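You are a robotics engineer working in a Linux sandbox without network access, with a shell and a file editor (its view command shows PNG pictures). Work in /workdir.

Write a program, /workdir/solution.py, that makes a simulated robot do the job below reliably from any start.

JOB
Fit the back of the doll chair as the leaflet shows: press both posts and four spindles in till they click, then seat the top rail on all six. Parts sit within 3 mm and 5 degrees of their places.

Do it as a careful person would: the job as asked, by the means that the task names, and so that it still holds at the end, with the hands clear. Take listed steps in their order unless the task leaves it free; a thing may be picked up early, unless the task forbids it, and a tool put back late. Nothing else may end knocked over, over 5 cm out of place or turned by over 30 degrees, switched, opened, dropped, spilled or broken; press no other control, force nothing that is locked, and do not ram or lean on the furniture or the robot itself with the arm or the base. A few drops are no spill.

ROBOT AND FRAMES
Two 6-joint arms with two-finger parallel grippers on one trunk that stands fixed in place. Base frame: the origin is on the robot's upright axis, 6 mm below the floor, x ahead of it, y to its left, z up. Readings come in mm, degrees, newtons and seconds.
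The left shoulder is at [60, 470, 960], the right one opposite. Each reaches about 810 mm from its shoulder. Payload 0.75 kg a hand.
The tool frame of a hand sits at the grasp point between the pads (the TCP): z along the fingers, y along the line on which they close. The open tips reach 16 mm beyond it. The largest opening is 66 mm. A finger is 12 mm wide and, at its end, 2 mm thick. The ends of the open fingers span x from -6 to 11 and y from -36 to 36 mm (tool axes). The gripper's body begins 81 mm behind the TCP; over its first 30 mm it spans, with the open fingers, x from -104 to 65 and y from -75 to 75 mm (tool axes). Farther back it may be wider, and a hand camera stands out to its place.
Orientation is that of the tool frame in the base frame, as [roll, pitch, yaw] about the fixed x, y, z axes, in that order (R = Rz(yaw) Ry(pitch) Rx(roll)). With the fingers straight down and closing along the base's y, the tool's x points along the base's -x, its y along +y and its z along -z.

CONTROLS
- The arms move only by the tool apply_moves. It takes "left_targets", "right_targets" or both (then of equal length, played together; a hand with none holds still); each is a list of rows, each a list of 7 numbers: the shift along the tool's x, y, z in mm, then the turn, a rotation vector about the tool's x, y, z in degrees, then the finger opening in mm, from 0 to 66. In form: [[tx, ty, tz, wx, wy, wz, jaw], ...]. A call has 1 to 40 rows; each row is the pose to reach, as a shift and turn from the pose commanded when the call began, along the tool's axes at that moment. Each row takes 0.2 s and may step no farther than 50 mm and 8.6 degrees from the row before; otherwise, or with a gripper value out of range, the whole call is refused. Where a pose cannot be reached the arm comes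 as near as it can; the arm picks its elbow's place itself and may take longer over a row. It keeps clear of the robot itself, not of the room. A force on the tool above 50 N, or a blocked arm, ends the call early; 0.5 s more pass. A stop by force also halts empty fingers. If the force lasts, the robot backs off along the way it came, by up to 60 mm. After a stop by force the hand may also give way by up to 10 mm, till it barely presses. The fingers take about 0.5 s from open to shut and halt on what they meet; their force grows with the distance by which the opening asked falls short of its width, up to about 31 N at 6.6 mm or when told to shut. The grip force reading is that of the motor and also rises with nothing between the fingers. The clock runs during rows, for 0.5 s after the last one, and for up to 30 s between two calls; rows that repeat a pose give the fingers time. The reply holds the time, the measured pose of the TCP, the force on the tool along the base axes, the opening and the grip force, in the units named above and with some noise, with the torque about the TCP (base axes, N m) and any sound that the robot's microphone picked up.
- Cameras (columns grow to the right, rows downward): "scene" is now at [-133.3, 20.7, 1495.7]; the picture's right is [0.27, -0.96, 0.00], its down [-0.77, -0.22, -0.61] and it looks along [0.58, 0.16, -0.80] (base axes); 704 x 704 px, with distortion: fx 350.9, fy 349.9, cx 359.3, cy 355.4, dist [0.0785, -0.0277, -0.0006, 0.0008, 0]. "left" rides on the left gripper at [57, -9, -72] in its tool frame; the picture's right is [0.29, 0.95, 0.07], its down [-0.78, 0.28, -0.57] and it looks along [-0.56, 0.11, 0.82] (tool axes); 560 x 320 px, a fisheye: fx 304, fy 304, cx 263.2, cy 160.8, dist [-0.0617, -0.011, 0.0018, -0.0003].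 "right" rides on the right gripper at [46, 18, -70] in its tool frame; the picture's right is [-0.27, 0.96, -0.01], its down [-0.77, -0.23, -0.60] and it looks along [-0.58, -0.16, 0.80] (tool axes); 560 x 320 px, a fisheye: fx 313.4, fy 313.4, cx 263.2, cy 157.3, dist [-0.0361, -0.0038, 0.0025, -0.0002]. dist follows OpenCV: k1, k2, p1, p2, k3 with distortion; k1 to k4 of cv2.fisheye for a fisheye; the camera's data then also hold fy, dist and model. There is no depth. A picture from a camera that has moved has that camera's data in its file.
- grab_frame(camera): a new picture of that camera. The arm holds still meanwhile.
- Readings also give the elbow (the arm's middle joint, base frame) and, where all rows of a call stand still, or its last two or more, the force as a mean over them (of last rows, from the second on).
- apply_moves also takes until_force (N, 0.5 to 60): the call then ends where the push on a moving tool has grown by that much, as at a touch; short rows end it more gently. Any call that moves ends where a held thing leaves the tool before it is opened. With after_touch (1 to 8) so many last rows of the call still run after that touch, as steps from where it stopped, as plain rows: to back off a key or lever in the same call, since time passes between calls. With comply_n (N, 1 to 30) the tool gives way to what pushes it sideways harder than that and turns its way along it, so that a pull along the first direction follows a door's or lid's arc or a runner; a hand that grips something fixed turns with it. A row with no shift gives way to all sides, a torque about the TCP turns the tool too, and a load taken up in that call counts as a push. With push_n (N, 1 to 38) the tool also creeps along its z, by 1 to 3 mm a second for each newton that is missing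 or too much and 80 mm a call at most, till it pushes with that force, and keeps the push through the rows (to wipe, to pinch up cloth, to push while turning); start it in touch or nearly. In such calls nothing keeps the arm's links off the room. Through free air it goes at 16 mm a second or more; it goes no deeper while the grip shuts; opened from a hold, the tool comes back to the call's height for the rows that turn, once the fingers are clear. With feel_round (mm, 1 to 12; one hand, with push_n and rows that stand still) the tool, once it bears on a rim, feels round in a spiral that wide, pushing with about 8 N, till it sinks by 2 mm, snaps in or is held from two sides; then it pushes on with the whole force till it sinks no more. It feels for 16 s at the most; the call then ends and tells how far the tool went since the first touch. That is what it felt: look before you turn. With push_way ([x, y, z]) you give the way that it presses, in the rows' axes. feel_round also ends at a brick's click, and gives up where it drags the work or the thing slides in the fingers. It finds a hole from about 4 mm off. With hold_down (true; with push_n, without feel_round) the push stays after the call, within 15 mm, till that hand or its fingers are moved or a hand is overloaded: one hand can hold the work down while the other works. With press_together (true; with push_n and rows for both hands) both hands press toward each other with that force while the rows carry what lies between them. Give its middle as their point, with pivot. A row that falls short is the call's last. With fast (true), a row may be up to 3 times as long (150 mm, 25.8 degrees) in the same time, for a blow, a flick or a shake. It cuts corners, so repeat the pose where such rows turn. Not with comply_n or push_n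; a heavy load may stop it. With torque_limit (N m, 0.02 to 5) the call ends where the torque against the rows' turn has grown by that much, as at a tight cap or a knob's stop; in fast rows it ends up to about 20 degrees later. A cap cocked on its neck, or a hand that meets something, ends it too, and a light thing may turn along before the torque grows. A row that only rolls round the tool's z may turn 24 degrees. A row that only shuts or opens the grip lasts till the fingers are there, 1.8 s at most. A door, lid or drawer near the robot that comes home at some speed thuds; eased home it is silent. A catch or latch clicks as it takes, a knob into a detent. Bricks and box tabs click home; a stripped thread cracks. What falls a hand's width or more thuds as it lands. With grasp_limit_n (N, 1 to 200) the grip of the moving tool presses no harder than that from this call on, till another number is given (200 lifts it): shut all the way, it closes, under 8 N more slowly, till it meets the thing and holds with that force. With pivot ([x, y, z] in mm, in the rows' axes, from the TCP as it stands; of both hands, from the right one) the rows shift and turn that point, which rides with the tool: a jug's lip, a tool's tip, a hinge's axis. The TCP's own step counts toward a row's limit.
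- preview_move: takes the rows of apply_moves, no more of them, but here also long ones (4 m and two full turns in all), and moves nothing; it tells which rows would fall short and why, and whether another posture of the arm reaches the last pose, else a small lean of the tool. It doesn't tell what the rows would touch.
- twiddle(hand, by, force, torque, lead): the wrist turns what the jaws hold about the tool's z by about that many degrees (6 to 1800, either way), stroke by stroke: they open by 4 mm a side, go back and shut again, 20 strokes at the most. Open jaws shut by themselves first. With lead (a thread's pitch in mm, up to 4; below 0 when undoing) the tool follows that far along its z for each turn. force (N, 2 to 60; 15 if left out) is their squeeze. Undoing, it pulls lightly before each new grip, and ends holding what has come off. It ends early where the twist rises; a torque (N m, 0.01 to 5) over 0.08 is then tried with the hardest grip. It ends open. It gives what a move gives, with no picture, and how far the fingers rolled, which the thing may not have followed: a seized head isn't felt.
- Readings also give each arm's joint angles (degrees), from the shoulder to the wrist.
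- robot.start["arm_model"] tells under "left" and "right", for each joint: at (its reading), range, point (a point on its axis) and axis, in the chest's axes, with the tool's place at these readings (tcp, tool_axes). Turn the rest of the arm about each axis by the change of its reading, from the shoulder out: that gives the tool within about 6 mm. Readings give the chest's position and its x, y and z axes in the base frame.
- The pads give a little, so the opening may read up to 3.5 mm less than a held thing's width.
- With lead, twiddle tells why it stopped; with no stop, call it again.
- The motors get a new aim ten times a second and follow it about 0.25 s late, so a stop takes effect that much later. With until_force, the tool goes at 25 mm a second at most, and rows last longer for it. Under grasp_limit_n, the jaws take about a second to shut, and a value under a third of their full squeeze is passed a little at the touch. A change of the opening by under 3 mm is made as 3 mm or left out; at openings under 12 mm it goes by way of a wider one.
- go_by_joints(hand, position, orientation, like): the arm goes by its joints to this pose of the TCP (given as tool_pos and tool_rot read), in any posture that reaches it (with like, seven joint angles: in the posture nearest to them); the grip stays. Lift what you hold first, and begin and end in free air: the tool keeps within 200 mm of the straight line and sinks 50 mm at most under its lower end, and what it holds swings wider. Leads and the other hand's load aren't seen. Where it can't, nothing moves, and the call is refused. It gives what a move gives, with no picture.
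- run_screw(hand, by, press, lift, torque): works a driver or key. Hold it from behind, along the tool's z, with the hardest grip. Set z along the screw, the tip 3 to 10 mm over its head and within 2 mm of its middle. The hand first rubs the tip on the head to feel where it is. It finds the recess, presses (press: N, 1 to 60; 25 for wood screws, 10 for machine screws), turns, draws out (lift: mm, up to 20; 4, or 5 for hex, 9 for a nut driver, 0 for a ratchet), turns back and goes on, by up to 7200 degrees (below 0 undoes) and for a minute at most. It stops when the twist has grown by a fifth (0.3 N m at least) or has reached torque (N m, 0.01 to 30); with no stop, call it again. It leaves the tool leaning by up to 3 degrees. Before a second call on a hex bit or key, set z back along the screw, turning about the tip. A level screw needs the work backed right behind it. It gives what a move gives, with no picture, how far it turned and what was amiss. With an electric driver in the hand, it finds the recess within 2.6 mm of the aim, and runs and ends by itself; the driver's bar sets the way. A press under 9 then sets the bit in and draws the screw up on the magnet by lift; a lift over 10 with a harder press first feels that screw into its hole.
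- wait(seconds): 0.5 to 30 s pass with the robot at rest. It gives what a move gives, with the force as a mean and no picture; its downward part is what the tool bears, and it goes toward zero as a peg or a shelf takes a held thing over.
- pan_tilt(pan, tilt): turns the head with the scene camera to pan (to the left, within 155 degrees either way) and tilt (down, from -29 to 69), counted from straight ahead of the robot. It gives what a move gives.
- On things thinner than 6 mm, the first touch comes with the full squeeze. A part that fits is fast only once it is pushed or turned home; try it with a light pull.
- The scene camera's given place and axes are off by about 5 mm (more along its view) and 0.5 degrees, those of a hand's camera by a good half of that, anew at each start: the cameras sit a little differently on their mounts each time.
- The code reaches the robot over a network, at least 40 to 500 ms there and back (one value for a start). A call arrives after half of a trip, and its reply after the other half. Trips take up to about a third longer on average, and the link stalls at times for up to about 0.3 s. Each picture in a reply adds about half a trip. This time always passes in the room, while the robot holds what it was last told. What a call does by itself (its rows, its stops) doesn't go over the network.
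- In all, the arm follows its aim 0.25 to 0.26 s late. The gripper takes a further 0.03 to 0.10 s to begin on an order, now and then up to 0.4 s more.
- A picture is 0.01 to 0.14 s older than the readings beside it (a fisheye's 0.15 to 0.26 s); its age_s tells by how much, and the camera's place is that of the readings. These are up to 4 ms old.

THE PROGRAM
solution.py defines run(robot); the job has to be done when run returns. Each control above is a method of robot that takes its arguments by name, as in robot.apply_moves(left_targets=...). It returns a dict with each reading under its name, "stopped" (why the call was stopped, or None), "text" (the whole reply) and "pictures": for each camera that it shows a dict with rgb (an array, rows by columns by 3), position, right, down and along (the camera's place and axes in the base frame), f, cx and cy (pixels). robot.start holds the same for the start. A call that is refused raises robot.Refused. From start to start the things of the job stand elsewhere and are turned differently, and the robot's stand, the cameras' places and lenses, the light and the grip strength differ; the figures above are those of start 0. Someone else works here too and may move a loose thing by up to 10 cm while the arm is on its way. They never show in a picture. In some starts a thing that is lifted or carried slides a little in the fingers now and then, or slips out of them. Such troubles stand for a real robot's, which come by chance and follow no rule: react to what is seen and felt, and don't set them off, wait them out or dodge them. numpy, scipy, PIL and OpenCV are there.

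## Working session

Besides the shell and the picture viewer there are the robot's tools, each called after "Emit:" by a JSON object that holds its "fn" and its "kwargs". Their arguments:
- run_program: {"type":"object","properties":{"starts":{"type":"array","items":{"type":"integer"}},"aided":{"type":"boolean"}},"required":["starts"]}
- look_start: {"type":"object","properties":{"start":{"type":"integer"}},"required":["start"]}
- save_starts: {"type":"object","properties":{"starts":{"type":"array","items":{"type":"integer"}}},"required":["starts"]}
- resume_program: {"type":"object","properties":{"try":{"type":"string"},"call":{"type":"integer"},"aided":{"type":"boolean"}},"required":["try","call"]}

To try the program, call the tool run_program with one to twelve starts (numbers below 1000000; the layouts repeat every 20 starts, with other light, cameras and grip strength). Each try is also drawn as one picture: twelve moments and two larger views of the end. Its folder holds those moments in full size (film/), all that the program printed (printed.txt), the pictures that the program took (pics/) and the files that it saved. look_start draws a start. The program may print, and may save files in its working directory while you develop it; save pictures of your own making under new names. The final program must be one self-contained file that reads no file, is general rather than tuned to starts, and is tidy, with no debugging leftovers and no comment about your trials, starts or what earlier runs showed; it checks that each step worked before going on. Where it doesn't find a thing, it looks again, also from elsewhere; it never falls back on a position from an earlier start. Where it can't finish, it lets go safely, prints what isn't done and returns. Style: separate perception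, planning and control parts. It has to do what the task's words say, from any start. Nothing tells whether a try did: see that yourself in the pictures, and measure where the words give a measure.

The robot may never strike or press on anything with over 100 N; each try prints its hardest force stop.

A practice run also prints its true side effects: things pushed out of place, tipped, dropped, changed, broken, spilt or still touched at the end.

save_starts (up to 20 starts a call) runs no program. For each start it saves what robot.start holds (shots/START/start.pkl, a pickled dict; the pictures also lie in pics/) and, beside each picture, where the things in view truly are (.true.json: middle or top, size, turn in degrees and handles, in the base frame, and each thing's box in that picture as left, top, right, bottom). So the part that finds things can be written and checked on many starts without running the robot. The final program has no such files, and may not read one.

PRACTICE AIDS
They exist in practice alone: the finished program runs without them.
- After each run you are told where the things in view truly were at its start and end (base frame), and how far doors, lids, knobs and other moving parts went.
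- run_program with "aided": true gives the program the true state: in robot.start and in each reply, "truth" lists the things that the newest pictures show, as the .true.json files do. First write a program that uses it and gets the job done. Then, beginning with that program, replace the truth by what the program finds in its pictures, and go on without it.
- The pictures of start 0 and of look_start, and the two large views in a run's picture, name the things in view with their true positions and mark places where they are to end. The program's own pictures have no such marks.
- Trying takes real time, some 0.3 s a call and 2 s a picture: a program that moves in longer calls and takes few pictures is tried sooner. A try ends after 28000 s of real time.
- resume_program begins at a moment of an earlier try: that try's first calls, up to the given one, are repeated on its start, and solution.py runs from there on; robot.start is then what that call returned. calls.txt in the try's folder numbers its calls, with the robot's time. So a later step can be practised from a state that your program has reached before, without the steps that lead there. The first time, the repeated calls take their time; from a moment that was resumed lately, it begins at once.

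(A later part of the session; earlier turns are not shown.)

```bash
cd /workdir && cat src/55_search.py src/60_plan.py
```

```text
# ======================================================================================
# Perception, part 4: finding things whose places aren't known
# ======================================================================================


class Search:
    """Slides silhouettes over a picture to get first guesses, and lets the fitter choose among them."""

    TILE = 64

    def __init__(self, world, camera):
        self.world, self.camera, self.picture = world, camera, world.pictures[camera]
        self.eye = world.pose(camera + " camera")
        self.paint = ramp(paintness(cv2.GaussianBlur(self.picture.rgb, (0, 0), 0.7)), 0.03, 0.10)

    def on_level(self, pixel, height):
        """The point at this height that the pixel shows, or None."""
        ray = self.eye[:3, :3] @ self.picture.rays([pixel])[0]
        far = (height - self.eye[2, 3]) / min(ray[2], -1e-6)
        return self.eye[:3, 3] + ray * far if 120 < far < 1400 else None

    def outlines(self, clouds, pose):
        view = inverse(self.eye) @ pose
        return [cv2.convexHull(self.picture.project(carry(view, cloud)).astype(np.float32))[:, 0] for cloud in clouds]

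    @staticmethod
    def drawn(outlines, corner, size):
        mask = np.zeros(size[::-1], np.uint8)
        for outline in outlines:
            cv2.fillConvexPoly(mask, np.round((outline - corner) * 8).astype(np.int32), 1, shift=3)
        return mask

    def sweep(self, evidence, clouds, lies):
        """The poses at which the evidence is high inside the clouds' silhouette and low round it, best first.

        lies: pairs of a height and a turn; the level place is searched for.
        """
        border, half, found = 300, self.TILE // 2, []
        padded = np.pad(evidence.astype(np.float32), border + self.TILE)
        for middle in itertools.product(*(range(half, size, self.TILE) for size in self.picture.size)):
            column, row = middle
            if (evidence[row - half:row + half, column - half:column + half] > 0.6).sum() < 20:
                continue
            for height, turn in lies:
                anchor = self.on_level(middle, height)
                if anchor is None:
                    continue
                outlines = self.outlines(clouds, shift(*anchor) @ turn)
                low, high = (f(np.vstack(outlines), axis=0).astype(int) + d for f, d in ((np.min, -5), (np.max, 6)))
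                if np.abs([low - middle, high - middle]).max() > border:
                    continue
                mask = self.drawn(outlines, low, high - low)
                ring = cv2.dilate(mask, np.ones((9, 9), np.uint8)) - mask
                (left, top), (right, bottom) = low + border + half, high + border + 3 * half
                response = cv2.matchTemplate(padded[top:bottom, left:right],
                                             (mask / mask.sum() - ring / ring.sum()).astype(np.float32), cv2.TM_CCORR)
                _, score, _, place = cv2.minMaxLoc(response)
                anchor = self.on_level(np.add(middle, place) - half, height)
                if anchor is not None and score > 0.2:
                    found.append((score, shift(*anchor) @ turn))
        return [pose for _, pose in sorted(found, key=lambda entry: -entry[0])]

    def choose(self, trials, sought):
        """Fits each supposed world and takes over the best one. Tells whether there was any."""
        fits = [(trial.match(self.camera, sought), trial) for trial in trials]
        fits = [(fit.merit, trial) for fit, trial in fits if fit and fit.merit > 0.2 * sum(fit.expected.values())]
        if fits:
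            vars(self.world).update(vars(max(fits, key=lambda entry: entry[0])[1]))
        return bool(fits)

    def find_kit(self, known_height):
        """Finds the board by the seat and the sticks, which ride with it."""
        world = self.world
        parts = [part for part in world.parts if part.standing or part.fitted]
        clouds = [SEAT.corners] + [carry(world.relative(part.name, "board"), part.shape.wire(40))
                                   for part in parts if part.shape.kind == PAINT]
        old = world.pose("board")
        size = sized(np.linalg.norm(old[:3, 0]))
        heights = [old[2, 3]] if known_height else range(740, 1000, 25)
        trials = []
        for pose in self.sweep(self.paint, clouds, [(height, turn_z(yaw) @ size) for height in heights
                                                    for yaw in range(-42, 43, 6)])[:5]:
            trial = copy.copy(world)
            trial.link("board", None, pose, (5, 5, 0.5, 0, 0, 3, 0.002))
            if not known_height:
                trial.loosen_along("board", (*50 * unit(carry(inverse(pose), self.eye[:3, 3])), 0, 0, 0, 0))
            trials.append(trial)
        found = self.choose(trials, {part.name for part in parts} | {"seat"})
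        if found and not known_height:  # one picture can't tell a larger kit from a nearer one
            world.loosen_along("board", 0.02 * np.r_[-carry(inverse(world.pose("board")), self.eye[:3, 3]), 0, 0, 0, 1])
        return found

    def unexplained(self, evidence, part):
        """The evidence, made neutral where known things are."""
        world = self.world
        outlines = [outline for body, frame, place in world.solids()
                    if body.name != part.name and body.shape.kind in (PAINT, CREAM)
                    for outline in self.outlines([body.shape.wire(40)], world.pose(frame) @ place)]
        known = cv2.dilate(self.drawn(outlines, 0, self.picture.size), np.ones((3, 3), np.uint8))
        return np.where(known, 0.4 * evidence, evidence)

    def find_rail(self, rail):
        world, trials = self.world, []
        board = world.pose("board")
        size = sized(np.linalg.norm(board[:3, 0]))
        lies = [(carry(board, (0, 0, level + 15))[2], turn_z(yaw) @ size @ shift(z=-15))
                for level in (BOARD_Z,) for yaw in range(0, 180, 6)]
        for pose in self.sweep(self.unexplained(self.paint, rail), [RAIL.corners], lies)[:5]:
            trial = copy.copy(world)
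            trial.place(rail, "board", inverse(board) @ pose, (5, 5, 0.2, 0.1, 0.1, 4), (8, 8, 1, 1, 1, 6))
            trials.append(trial)
        return self.choose(trials, {rail.name})


def set_out_kit(world):
    """Enters the chair and the sticks in their stands; where the board is remains to be found."""
    world.link("board", None, np.eye(4), np.zeros(7))
    world.link("chair", "board", np.eye(4), (0.4, 0.4, 0, 0, 0, 0.15))
    for number, stand in enumerate(STANDS):
        part = Part(f"post {number + 1}", POST) if number < 2 else Part(f"spindle {number - 1}", SPINDLE)
        world.place(part, "board", shift(*stand), (0.3, 0.3, 0.15, 0.3, 0.3, 0), (3, 3, 1, 3, 3, 0))
        part.standing = True
    rail = Part("top rail", RAIL)
    world.renew(rail.name, np.zeros(6))
    return list(world.parts), rail


# ======================================================================================
# Planning, part 1: reach, clearance and routes
# ======================================================================================


class Bundle:
    """Several solids, each as points on it and as the planes round it."""

    def __init__(self, solids):
        clouds = [carry(pose, self.wire(shape)) for shape, pose in solids]
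        planes = [shape.planes @ inverse(pose) for shape, pose in solids]
        self.points = np.vstack([np.vstack(clouds).T, np.ones(sum(map(len, clouds)))]).astype(np.float32)
        self.planes = np.vstack(planes)
        self.point_starts = np.cumsum([0, *map(len, clouds)])[:-1]
        self.plane_ends = np.cumsum([*map(len, planes)])[:-1]

    @staticmethod
    @lru_cache(maxsize=None)
    def wire(shape):
        return shape.wire(max(12.0, np.ptp(shape.wire(1e3), axis=0).max() / 10))

    def distances(self, other, pose):
        """From each of these solids to each point of the other bundle, which stands at pose."""
        heights = (self.planes @ pose).astype(np.float32) @ other.points
        return np.array([part.max(axis=0) for part in np.split(heights, self.plane_ends)])

    def gaps(self, other, pose):
        """From each of these solids to the other bundle."""
        mine = np.minimum.reduceat(other.distances(self, inverse(pose)).min(axis=0), self.point_starts)
        return np.minimum(mine, self.distances(other, pose).min(axis=1))


@lru_cache(maxsize=None)
def finger_pair(gap):
    return Bundle([(finger, shift(y=sign * gap / 2)) for sign, finger in FINGERS.items()])


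def strain(q):
    """How ill a posture suits fine work: near full stretch, a straight wrist or a joint's end."""
    return (3 * ramp(-q[2], -55, -22) ** 2 + 3 * ramp(-q[4], -28, -5) ** 2 + 2 * ramp(q[2], 140, 166) ** 2
            + ramp(np.abs(q[[3, 5]]).max(), 80, 168) ** 2 + 3 * ramp(q[1], 58, 68.5) ** 2)


class Room:
    """One arm as it is now known, and what it has to keep clear of."""

    FREE = 22.0
    SWEEP = np.array([12.0, 12.0, 8.0, 3.0, 5.0, 2.0])

    def __init__(self, world, side, leave_out=(), extra=()):
        self.side, self.kinematics = side, world.arms[side].kinematics
        self.base, self.play = world.pose(side + " base"), world.relative(side, side + " joints")
        self.offsets = world.state[world.slots[side + " joints"]]
        self.body = Bundle([(block, np.eye(4)) for block in HAND_BLOCKS]
                           + [(HAND_CAMERA, world.relative(side + " camera", side))])
        self.forearm = Bundle([(FOREARM, np.eye(4))])
        self.gap, held = round(world.arms[side].gap), world.held_by(side)
        self.load = held and Bundle([(held.shape, world.relative(held.name, side))])
        leave_out = {*leave_out, side + " hand", side + " fingers", held and held.name}
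        solids = [(body.name, body.shape, world.pose(frame) @ place) for body, frame, place in world.solids()]
        solids += [("table", block, world.pose("board")) for block in (BOARD, TABLE, LEAFLET_SPACE)]
        solids += [("robot", block, np.eye(4)) for block in ROBOT_BLOCKS]
        solids = [solid for solid in solids if solid[0] not in leave_out] + list(extra)
        self.names = [solid[0] for solid in solids]
        self.obstacles = Bundle([solid[1:] for solid in solids])

    def tool(self, q):
        """The true pose of the tool at these joint readings."""
        return self.base @ self.kinematics.tool(q + self.offsets) @ self.play

    def joints(self, tool):
        """The joint readings at which the tool truly has this pose, or None."""
        q = self.kinematics.joints(inverse(self.base) @ tool @ inverse(self.play))
        return q - self.offsets if q is not None and self.kinematics.allows(q - self.offsets) else None

    def line(self, start, goal):
        """The postures along a straight move of the tool, as far as it can be reached."""
        step, postures = to_twist(inverse(start) @ goal), []
        count = int(max(np.linalg.norm(step[:3]) / 5, np.linalg.norm(step[3:]) / 3)) + 1
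        for share in np.arange(1, count + 1) / count:
            q = self.joints(start @ from_twist(step * share))
            if q is None:
                break
            postures.append(q)
        return postures

    def gaps(self, q, gap):
        """From each obstacle to the fingers, and to the rest of the arm less a margin."""
        tool, elbow = self.tool(q), self.base @ self.kinematics.frames(q + self.offsets)[1]
        return np.array([self.obstacles.gaps(finger_pair(gap), tool),
                         np.minimum(self.obstacles.gaps(self.body, tool) - 6,
                                    self.obstacles.gaps(self.forearm, elbow) - 12)])

    def clearance(self, q):
        least = self.gaps(q, self.gap).min()
        return min(least, self.obstacles.gaps(self.load, self.tool(q)).min()) if self.load else least

    def visit(self, tools, gap):
        """What it costs to work through these tool poses: the strain and a risk for each obstacle, or None."""
        postures = []
        for tool in tools:
            postures.append(self.joints(tool))
            if postures[-1] is None:
                return None
        if np.ptp(postures, axis=0).max() > 70:
            return None
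        gaps = np.min([self.gaps(q, gap) for q in postures], axis=0)
        risk = np.where(gaps < -0.5, np.inf, 6 * np.exp(-np.abs(gaps) / 3) + np.exp(-np.abs(gaps) / 12))
        return np.mean([strain(q) for q in postures]) + strain(postures[0]), risk.sum(axis=0)

    def is_free(self, start, goal, tight):
        """Whether the joints can go straight; near the tight (posture, clearance) ends less room will do."""
        length, gone = np.abs(goal - start) @ self.SWEEP + 1e-6, 0.0
        while gone < length:
            q = start + (goal - start) * gone / length
            place = self.tool(q)[:3, 3]
            need = min(self.FREE, *(room - 2 + 0.15 * np.linalg.norm(place - end) for end, room in tight))
            spare = self.clearance(q) - need
            if spare < 0:
                return False
            gone += max(12.0, 1.5 * spare)
        return True

    def route(self, start, goal):
        """A short free way through the joints' space, as the postures after start, or None."""
        tight = [(self.tool(q)[:3, 3], self.clearance(q)) for q in (start, goal)]
        nodes = [start, goal]
        for q in (start, goal):
            nodes += [self.joints(shift(z=up) @ self.tool(q) @ shift(z=-back))
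                      for up, back in ((40, 0), (110, 0), (0, 60), (60, 60), (140, 70))]
        nodes += [start + (goal - start) * share + np.array([0, -rise, fold, 0, 0, 0])
                  for share in (0, 0.3, 0.7, 1) for rise, fold in ((12, 0), (28, 0), (25, 22), (45, 22))]
        nodes = np.array(nodes[:2] + [q for q in nodes[2:] if q is not None and self.kinematics.allows(q)])
        lengths = np.linalg.norm((nodes[:, None] - nodes) * self.SWEEP, axis=2) + 60
        checked = set()
        while True:
            _, before = dijkstra(lengths, indices=0, return_predecessors=True)
            if before[1] < 0:
                return None
            way = [1]
            while way[0] != 0:
                way.insert(0, before[way[0]])
            for a, b in zip(way, way[1:]):
                if (a, b) not in checked and not self.is_free(nodes[a], nodes[b], tight):
                    lengths[a, b] = lengths[b, a] = np.inf
                    break
                checked.add((a, b))
            else:
                return list(nodes[way[1:]])


# ======================================================================================
# Planning, part 2: grasps, their order, and where the other hand watches from
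# ======================================================================================

SIDES = ("left", "right")
OTHER = {"left": "right", "right": "left"}
PINCH = np.array([2.5, 0.0, 6.5])
OPEN_GAP = {POST: 38, SPINDLE: 36, RAIL: 46}
LIFT = 38.0

# grasp: the pose of the point PINCH between the fingers in the part's frame.
Step = namedtuple("Step", "cost part hole side grasp")


def tool_for(part_pose, grasp):
    return rigid(part_pose @ grasp) @ shift(*-PINCH)


def taking(tool):
    """The tool's poses for picking a part up: at it, before it, and lifted."""
    return [tool, shift(z=15) @ tool @ shift(z=-55), shift(z=LIFT) @ tool]


def fitting(tool, shape):
    """The tool's poses for fitting a part: home, before it with the part, and drawn back without."""
    back = -unit(tool[:3, 2] * [1, 1, 0])
    before = shift(*(15 * back + 40 * UP)) if shape is RAIL else shift(*(60 * back + (TENON + 22) * UP))
    return [tool, before @ tool, tool @ shift(z=-55)]


def seat_of(hole):
    """The place of a stick, or of the rail if hole is None, in the chair's frame."""
    return shift(BACK_X, 0, STICK) if hole is None else shift(*HOLES[hole])


def holes_for(shape):
    return (0, 5) if shape is POST else (1, 2, 3, 4)


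def fitting_headings(side):
    return np.array([-10, 0, 7, 14, 21, 30, 42, 55]) * (-1 if side == "left" else 1)


class Choices:
    """Ways to make one visit; what they cost depends on which obstacles are there by then."""

    def __init__(self, room, visits):
        visits = {key: visit for key, visit in visits.items() if visit}
        self.names, self.keys = room.names, list(visits)
        self.strains = np.array([visit[0] for visit in visits.values()])
        self.risks = np.array([visit[1] for visit in visits.values()])

    def best(self, absent=()):
        if not self.keys:
            return np.inf, None
        costs = self.strains + self.risks[:, [name not in absent for name in self.names]].sum(axis=1)
        return costs.min(), self.keys[costs.argmin()]


class StickPlanner:
    """Chooses the next stick, hole, hand and grasp so that the fingers still fit in for the last one."""

    GRIPS = list(itertools.product((56, 72, 83), (22, 30, 38, 46, 56)))

    def __init__(self, world, parts):
        self.world, self.parts, self.shape = world, parts, parts[0].shape
        filled = [part.hole for part in world.parts]
        self.holes = [hole for hole in holes_for(self.shape) if hole not in filled]
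        later = [(hole, self.shape, world.pose("chair") @ seat_of(hole)) for hole in self.holes]
        self.rooms = {side: Room(world, side, {OTHER[side] + " hand", OTHER[side] + " fingers"}, later)
                      for side in SIDES}
        for method in ("takings", "fittings", "taking_cost", "fitting_cost", "best_step"):
            setattr(self, method, lru_cache(maxsize=None)(getattr(self, method)))

    @staticmethod
    def grasp(grip, heading):
        return shift(z=grip[0]) @ attitude(heading, grip[1])

    def takings(self, side, grip, part):
        room, pose = self.rooms[side], self.world.pose(part.name)
        toward = bearing(-carry(inverse(pose), room.kinematics.shoulder))
        return Choices(room, {heading: room.visit(taking(tool_for(pose, self.grasp(grip, heading))),
                                                  OPEN_GAP[self.shape])
                              for heading in toward + np.array([-50, -30, -15, 0, 15, 30, 50])})

    def fittings(self, side, grip, hole):
        room, pose = self.rooms[side], self.world.pose("chair") @ seat_of(hole)
        return Choices(room, {heading: room.visit(fitting(tool_for(pose, self.grasp(grip, heading)), self.shape),
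                                                  round(2 * self.shape.shaft_radius + 4))
                              for heading in fitting_headings(side)})

    def taking_cost(self, side, grip, part, parts):
        return self.takings(side, grip, part).best({other.name for other in self.parts if other not in parts})

    def fitting_cost(self, side, grip, hole, holes):
        return self.fittings(side, grip, hole).best(holes | {part.name for part in self.parts})[0]

    def best_step(self, parts, holes):
        """The first step of the cheapest way to put these parts into these holes."""
        best = Step(np.inf if parts else 0.0, None, None, None, None)
        for part, hole in itertools.product((part for part in self.parts if part in parts), holes):
            rest = min(self.best_step(parts - {part}, holes - {hole}).cost, 100.0 * len(parts))
            for side, grip in itertools.product(SIDES, self.GRIPS):
                cost, heading = self.taking_cost(side, grip, part, parts - {part})
                cost += rest + (grip[0] - 56) / 25 + ((grip[1] - 48) / 22) ** 2
                if cost < best.cost:
                    cost += self.fitting_cost(side, grip, hole, holes)
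                if cost < best.cost:
                    best = Step(cost, part, hole, side, self.grasp(grip, heading))
        return best

    def next_step(self):
        step = self.best_step(frozenset(self.parts), frozenset(self.holes))
        return step if step.part else None


def plan_rail(world, rail):
    """The best hand and grasp for taking the rail and for seating it, or None."""
    steps = []
    for side in SIDES:
        room = Room(world, side, {OTHER[side] + " hand", OTHER[side] + " fingers", rail.name})
        for dip, along in itertools.product(range(24, 91, 6), (0, 12, 24, 36, 48)):
            grasps = {way: turn_z(way) @ shift(-along, 0, 27 - along / 10) @ attitude(0, dip) for way in (90, -90)}
            take, way = Choices(room, {way: room.visit(taking(tool_for(world.pose(rail.name), grasp)), OPEN_GAP[RAIL])
                                       for way, grasp in grasps.items()}).best()
            home = world.pose("chair") @ seat_of(None)
            seat, _ = Choices(room, {way: room.visit(fitting(tool_for(home, grasp), RAIL), 30)
                                     for way, grasp in grasps.items()}).best()
            if take + seat < np.inf:
                steps.append(Step(take + seat + along / 8 + ((dip - 55) / 30) ** 2, rail, None, side, grasps[way]))
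    return min(steps, key=lambda step: step.cost, default=None)


def plan_seating(world, step):
    """The held part's final pose in the chair's frame that suits the grasp as it has turned out, or None."""
    room, part = Room(world, step.side, {OTHER[step.side] + " hand", OTHER[step.side] + " fingers"}), step.part
    hold = world.relative(step.side, part.name)
    turns = (0, 180) if part.shape is RAIL else fitting_headings(step.side) + 90 - bearing(hold[:3, 1])
    home = world.pose("chair") @ seat_of(step.hole)
    cost, turn = Choices(room, {turn: room.visit(fitting(rigid(home @ turn_z(turn) @ hold), part.shape), room.gap)
                                for turn in turns}).best()
    return seat_of(step.hole) @ turn_z(turn) if cost < np.inf else None


def lookouts(world, room, target, distances, least):
    """Free postures from which a hand's camera sees the target between the open fingers."""
    lens = world.relative(room.side + " camera", room.side)[:3, 3]
    sight, toward = unit(np.array([5.0, 0.0, 17.0]) - lens), bearing(target - room.kinematics.shoulder)
    for heading, dip in itertools.product(toward + np.arange(-72, 73, 18), (32, 44, 58, 74)):
        for distance in distances:
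            q = room.joints(shift(*target) @ attitude(heading, dip) @ shift(*-(lens + distance * sight)))
            if q is not None and strain(q) < 3 and room.gaps(q, 66).min() > least:
                yield q
                break


def plan_watch(world, side, part, points, keep_free):
    """Postures from which the free hand would best measure points of a part against the chair, best first.

    keep_free: tool poses that the working hand is yet to take.
    """
    later = [("later", block, tool) for tool in keep_free for block in HAND_BLOCKS]
    room, slopes = Room(world, side, extra=later), world.slopes(part.name, "chair", points)
    target = carry(world.pose(part.name), np.mean(points, axis=0)) + (-15 if part.shape is RAIL else 25) * UP
    sought = {other.name for other in world.parts if other.fitted} | {"seat", part.name}

    def cost(q):
        there = copy.copy(world)
        there.move_arm(side, q)
        left = there.fitter(side).foresee(sought, there.state, there.covariance)
        return world.doubt(slopes, left) * (1 + 0.05 * strain(q))

    return sorted(lookouts(world, room, target, (160, 185, 215, 250, 300, 360), 18), key=cost)
```

```bash
cd /workdir && cat src/70_arm.py src/80_job.py
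```

```text
# ======================================================================================
# Control, part 1: one arm
# ======================================================================================


class Trouble(Exception):
    """A step didn't go as planned."""


class Arm:
    """Drives an arm by its joints and makes up for the lag of its soft, sticky joints."""

    GIVE = np.array([0.1, 0.31, 0.13, 0.0, 0.0, 0.0])  # degrees for each N m

    def __init__(self, robot, side, report):
        self.robot, self.side, self.report = robot, side, report
        self.kinematics = Kinematics(side)
        self.read(robot.start)
        self.command, self.jaw = None, self.gap
        self.lag = np.array([(0, 0.2), (0, 1.1), (0.3, 0.6), (0, 0.3), (0.25, 0.35), (0, 0.3)])
        self.lag_covariance = np.array([np.eye(2) * s ** 2 for s in (0.1, 0.5, 0.3, 0.1, 0.2, 0.1)])

    def read(self, reply):
        side = self.side
        self.tool = shift(*reply[side + "_tool_pos"])
        self.tool[:3, :3] = Rotation.from_euler("xyz", reply[side + "_tool_rot"], degrees=True).as_matrix()
        coarse, fine = np.delete(reply[side + "_joint angles"], 2), self.kinematics.joints(self.tool)
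        self.q = coarse if fine is None or np.abs(fine - coarse).max() > 3 else fine
        self.gap = reply[side + "_finger_gap"]
        self.force = np.array(reply.get(side + "_mean force", reply[side + "_contact_force"]))

    def jump(self, q):
        """Goes to a posture by the robot's own means, which also makes the commanded pose known."""
        tool = self.kinematics.tool(q)
        reply = self.robot.go_by_joints(
            hand=self.side, position=tool[:3, 3].tolist(), like=np.insert(q, 2, 0).tolist(),
            orientation=Rotation.from_matrix(tool[:3, :3]).as_euler("xyz", degrees=True).tolist())
        self.finish(reply, q)

    def finish(self, reply, command):
        self.read(reply)
        self.command = self.q if reply["stopped"] else command
        self.report(reply)
        if reply["stopped"]:
            raise Trouble(reply["stopped"])

    def play(self, commands):
        """Commands a row for each posture."""
        for first in range(0, len(commands), 40):
            chunk = commands[first:first + 40]
            back = inverse(self.kinematics.tool(self.command))
            rows = [to_twist(back @ self.kinematics.tool(q)).tolist() + [float(self.jaw)] for q in chunk]
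            self.finish(self.robot.apply_moves(**{self.side + "_targets": rows}), chunk[-1])

    def steps(self, start, goal):
        """Postures up to goal that are each within one row of the one before."""
        step = to_twist(inverse(self.kinematics.tool(start)) @ self.kinematics.tool(goal))
        if np.linalg.norm(step[:3]) < 48 and np.linalg.norm(step[3:]) < 7.5 and np.abs(goal - start).max() < 14:
            return [goal]
        return self.steps(start, (start + goal) / 2) + self.steps((start + goal) / 2, goal)

    @staticmethod
    def sag(q):
        return np.array([0, 1.0 + 0.018 * q[1], 0, 0, 0, 0])

    def follow(self, path, touching=False):
        """Passes through the postures, each commanded ahead by the lag that is to be expected there."""
        start, last, lag, commands = self.q, self.q, self.q - self.command, [self.command]
        for q in path:
            middle, friction = self.lag[:, 0] + self.sag(q), self.lag[:, 1]
            way = np.clip(np.clip((middle - lag) / friction, -1, 1) + (q - last) / 0.06, -1, 1)
            lag, last = middle - way * friction, q
            commands += self.steps(commands[-1], q - lag)
        self.play(commands[1:] + commands[-1:])
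        if not touching:
            self.learn_lag(way, np.abs(self.q - start).max())

    def learn_lag(self, way, travel):
        """A small Kalman filter for each joint's droop and friction."""
        self.lag_covariance[:, 0, 0] += np.array([0.02, 0.06, 0.05, 0.03, 0.05, 0.03]) ** 2 * (0.5 + travel / 3)
        for joint in np.flatnonzero(np.abs(way) == 1):
            slope, covariance = np.array([1, -way[joint]]), self.lag_covariance[joint]
            noise = (0.12, 0.12, 0.15, 0.5, 0.2, 0.5)[joint]
            gain = covariance @ slope / (slope @ covariance @ slope + noise ** 2)
            miss = (self.q - self.command - self.sag(self.q))[joint] - slope @ self.lag[joint]
            self.lag[joint] += gain * np.clip(miss, -1, 1)
            covariance -= np.outer(gain, slope @ covariance)
        self.lag_covariance[:, 1, 1] += 0.02 ** 2
        self.lag[:, 1] = np.clip(self.lag[:, 1], 0.05, 3.0)

    def glide(self, postures, pace, touching=False):
        """Moves through the postures at pace degrees a row, easing in and out."""
        postures = np.array([self.q, *postures])
        weights = (1, 1, 0.8, 0.35, 0.6, 0.35)
        along = np.r_[0, np.cumsum(np.abs(np.diff(postures, axis=0) * weights).max(axis=1) + 1e-6)]
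        ease = np.cumsum(np.minimum(0.2 * 2.0 ** np.arange(500), pace))
        ease = ease[ease < along[-1] / 2]
        stations = np.r_[ease, along[-1] / 2, along[-1] - ease[::-1], along[-1]]
        self.follow(np.array([np.interp(stations, along, column) for column in postures.T]).T, touching)

    def lean(self, change, push):
        """Presses down with about push newtons while the joints turn by change; with neither, it relaxes."""
        lag = self.lag[:, 0] + self.sag(self.q) - np.clip(change / 0.1, -1, 1) * self.lag[:, 1]
        torques = -push * np.degrees(self.kinematics.jacobian(self.q, self.tool[:3, 3])[2]) / 1000
        commands = self.steps(self.command, self.q + change - lag + self.GIVE * torques)
        self.play(commands + commands[-1:] * 2)

    def relax(self):
        self.lean(np.zeros(6), 0.0)

    def grip(self, jaw):
        self.jaw = jaw
        self.play([self.command] * 2)


# ======================================================================================
# Control, part 2: looking and moving
# ======================================================================================


class Worker:
    """The robot's two arms and three cameras, tied to what is known of the world."""

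    HOMES = {"left": shift(330, 340, 1110) @ attitude(-35, 65), "right": shift(330, -340, 1110) @ attitude(35, 65)}

    def __init__(self, robot):
        self.robot, self.sounds = robot, []
        self.arms = {side: Arm(robot, side, self.report) for side in SIDES}
        self.world = World(self.arms, robot.start["pictures"])

    def report(self, reply):
        self.sounds += [line for line in reply["text"].splitlines() if line.startswith("heard")]
        for side, arm in self.arms.items():
            arm.read(reply)
            self.world.move_arm(side, arm.q)

    def photograph(self, camera):
        self.world.take_picture(camera, self.robot.grab_frame(camera=camera)["pictures"][camera])

    def look(self, camera, part=None):
        """Takes a picture and fits the kit, then the part. Gives the last fit."""
        self.photograph(camera)
        fit = self.world.match_kit(camera, part)
        return self.world.match_part(camera, part) if part else fit

    def travel(self, side, q):
        """Goes to a posture through free air."""
        arm = self.arms[side]
        route = None if q is None else Room(self.world, side).route(arm.q, q)
        if route is None:
            raise Trouble(f"no free way for the {side} arm")
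        arm.glide(route, 3.8)
        self.allow_for_sliding(side, 1.0)

    def travel_to(self, side, tool):
        self.travel(side, Room(self.world, side).joints(tool))

    def go_home(self, side):
        arm = self.arms[side]
        home = arm.kinematics.joints(self.HOMES[side])
        if np.abs(arm.q - home).max() > 5:
            self.travel(side, home)

    def slide(self, side, tool, pace=1.2, touching=False):
        """Moves the tool in a straight line."""
        postures = Room(self.world, side).line(self.world.pose(side), tool)
        if not postures:
            raise Trouble(f"the {side} arm is at the end of its reach")
        self.arms[side].glide(postures, pace, touching)
        self.allow_for_sliding(side, 2.0 if touching else 0.3)

    def allow_for_sliding(self, side, amount):
        held = self.world.held_by(side)
        if held:
            self.world.loosen(held.name, amount * np.array([0.4, 0.1, 0.4, 0.3, 1.0, 0.3]))

    def settle(self, side, tool, points, tolerance, tries=8):
        """Corrects the arm till the points, given in the tool's frame, are level within tolerance."""
        q = Room(self.world, side).joints(tool)
        for attempt in range(tries):
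            miss = carry(tool, points) - carry(self.world.pose(side), points)
            if q is None or (np.linalg.norm(miss[:, :2], axis=1).max() < tolerance * (1 + attempt / tries)
                             and np.abs(miss[:, 2]).max() < 1.6):
                break
            self.arms[side].follow([q])

    def watch(self, side, part, points, keep_free=()):
        """Brings the free hand to where it sees the points best, and looks."""
        arm = self.arms[side]
        if arm.gap < 60:
            arm.grip(66)
        room = Room(self.world, side)
        for q in plan_watch(self.world, side, part, points, keep_free)[:4]:
            route = room.route(arm.q, q)
            if route:
                arm.glide(route, 3.8)
                return self.look(side, part)
        return None


# ======================================================================================
# Control, part 3: the job
# ======================================================================================


class Job(Worker):
    def __init__(self, robot):
        super().__init__(robot)
        for side in SIDES:
            self.world.match(side, {side + " fingers"})
        self.sticks, self.rail = set_out_kit(self.world)

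    def survey(self):
        """Finds the kit from the head, then measures it, and each arm against it, with the hands' cameras."""
        world = self.world
        for side, arm in self.arms.items():
            arm.jump(arm.kinematics.joints(self.HOMES[side]))
        self.photograph("scene")
        if not Search(world, "scene").find_kit(known_height=False):
            raise Trouble("the chair is not to be seen")
        Search(world, "scene").find_rail(self.rail)
        for side in reversed(SIDES):
            postures = lookouts(world, Room(world, side), carry(world.pose("chair"), (0, 0, 0)), (260, 300, 350), 70)
            self.travel(side, min(postures, key=lambda q: strain(q) + abs(q[3]) / 90, default=None))
            self.photograph(side)
            world.match(side, {side + " fingers"})
            world.match_kit(side)
            self.go_home(side)

    def take(self, step):
        world, side, part, arm = self.world, step.side, step.part, self.arms[step.side]

        def poses():
            return taking(tool_for(world.pose(part.name), step.grasp))

        self.go_home(OTHER[side])
        arm.grip(OPEN_GAP[part.shape])
        self.travel_to(side, poses()[1])
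        if not self.look(side, part):
            raise Trouble(f"{part.name} is not where it was")
        self.slide(side, poses()[0] @ shift(z=-8), 1.8)
        if not self.look(side, part):
            raise Trouble(f"{part.name} is not between the fingers")
        self.slide(side, poses()[0])
        self.settle(side, poses()[0], [PINCH], 1.0, 4)
        arm.grip(0)
        if arm.gap < 5:
            raise Trouble(f"the fingers missed {part.name}")
        world.place(part, side, world.relative(part.name, side), (0.8, 1.0, 0.8, 1.0, 1.0, 1.0),
                    (5, 0.5, 5, 3, 10, 3), about=shift(*PINCH))
        self.slide(side, shift(z=LIFT) @ world.pose(side), 0.8, touching=True)
        world.loosen("board", (0.3, 0.3, 0, 0, 0, 0.08, 0))
        if not self.look(side, part):
            raise Trouble(f"{part.name} is not seen in the hand")

    def bring(self, step):
        """Carries the held part to just over its place and measures it there. Gives that place."""
        world, side, part = self.world, step.side, step.part
        seat = plan_seating(world, step)
        if seat is None:
            raise Trouble(f"{part.name} sits too askew in the hand")
        self.travel_to(side, fitting(self.holding(step, seat, 0), part.shape)[1])
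        self.look(side, part)
        self.slide(side, self.holding(step, seat, TENON + 8))
        self.look(side, part)
        for _ in range(4):
            self.watch(OTHER[side], part, self.mates(part), fitting(self.holding(step, seat, 0), part.shape)[::2])
            if world.doubt(world.slopes(part.name, "chair", self.mates(part))) < 0.5:
                break
        return seat

    @staticmethod
    def mates(part):
        """The points of a part that have to meet their counterparts."""
        return (HOLES[[0, 5]] * [0, 1, 0]) if part.shape is RAIL else np.array([[0, 0, -TENON]])

    def holding(self, step, seat, height, offset=(0, 0)):
        """The tool's pose that holds the part this high over its seat."""
        world = self.world
        return rigid(world.pose("chair") @ shift(*offset, height) @ seat @ world.relative(step.side, step.part.name))

    def misses(self, part, seat):
        """How far the part's mating points are from their places, in the chair's frame."""
        return carry(self.world.relative(part.name, "chair"), self.mates(part)) - carry(seat, self.mates(part))

    def enter(self, step, seat):
        """Lowers the part into its place; if it lands on a rim, lifts it and aims again."""
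        world, side, part, watcher = self.world, step.side, step.part, OTHER[step.side]
        for offset in ((0, 0), (0, 0), (0.9, 0), (-0.9, 0), (0, 0.9), (0, -0.9)):
            self.slide(side, self.holding(step, seat, TENON + 2.5, offset), 0.5)
            for _ in range(3):
                points = carry(world.relative(part.name, side), self.mates(part))
                self.settle(side, self.holding(step, seat, TENON + 2.5, offset), points, 0.5)
                self.look(watcher, part)
                if np.linalg.norm(self.misses(part, seat)[:, :2] - offset, axis=1).max() < 0.9:
                    break
            self.slide(side, self.holding(step, seat, 2.0, offset), 0.3, touching=True)
            self.look(watcher, part)
            if self.misses(part, seat)[:, 2].max() < 7:
                return
            self.slide(side, shift(z=TENON + 4 - self.misses(part, seat)[:, 2].min()) @ world.pose(side), 0.5, True)
            self.look(side, part)
            self.watch(watcher, part, self.mates(part), fitting(self.holding(step, seat, 0), part.shape)[::2])
        raise Trouble(f"{part.name} doesn't go in")

    def press(self, side, tool, most):
        """Presses down harder and harder, keeping the tool over its place. Tells whether a click was heard."""
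        arm, room, heard = self.arms[side], Room(self.world, side), len(self.sounds)
        for push in range(4, most + 1, 3):
            q = room.joints(shift(z=self.world.pose(side)[2, 3] - 1.5 - tool[2, 3]) @ tool)
            if q is None:
                break
            arm.lean(q - arm.q, push)
            if len(self.sounds) > heard or self.world.pose(side)[2, 3] < tool[2, 3] - 4:
                break
        arm.relax()
        self.allow_for_sliding(side, 2.0)
        self.world.loosen("board", (0.3, 0.3, 0, 0, 0, 0.08, 0))
        self.world.loosen("chair", (0.3, 0.3, 0, 0, 0, 0.15))
        return any("snap" in sound or "click" in sound for sound in self.sounds[heard:])

    def let_go(self, step, seat):
        world, arm, part = self.world, self.arms[step.side], step.part
        arm.grip(arm.gap + (12 if part.shape is RAIL else 4.5))
        world.place(part, "chair", seat, (0.2, 0.2, 0.5, 0.3, 0.3, 0.2), (1, 1, 4, 3, 3, 1))
        part.hole = step.hole
        self.slide(step.side, world.pose(step.side) @ shift(z=-55), 1.5)

    def fit_part(self, step):
        self.take(step)
        seat = self.bring(step)
        self.enter(step, seat)
        clicked = self.press(step.side, self.holding(step, seat, 0), 16 if step.part.shape is RAIL else 37) or step.part.shape is RAIL
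        self.let_go(step, seat)
        self.look(OTHER[step.side], step.part)
        step.part.fitted = clicked
        if not clicked:
            raise Trouble(f"{step.part.name} didn't click")

    def work(self):
        self.survey()
        for shape in (POST, SPINDLE):
            while parts := [part for part in self.sticks if part.shape is shape and not part.fitted]:
                self.fit_part(StickPlanner(self.world, parts).next_step())
        self.fit_part(plan_rail(self.world, self.rail))
        for side in SIDES:
            self.go_home(side)


def run(robot):
    Job(robot).work()
```

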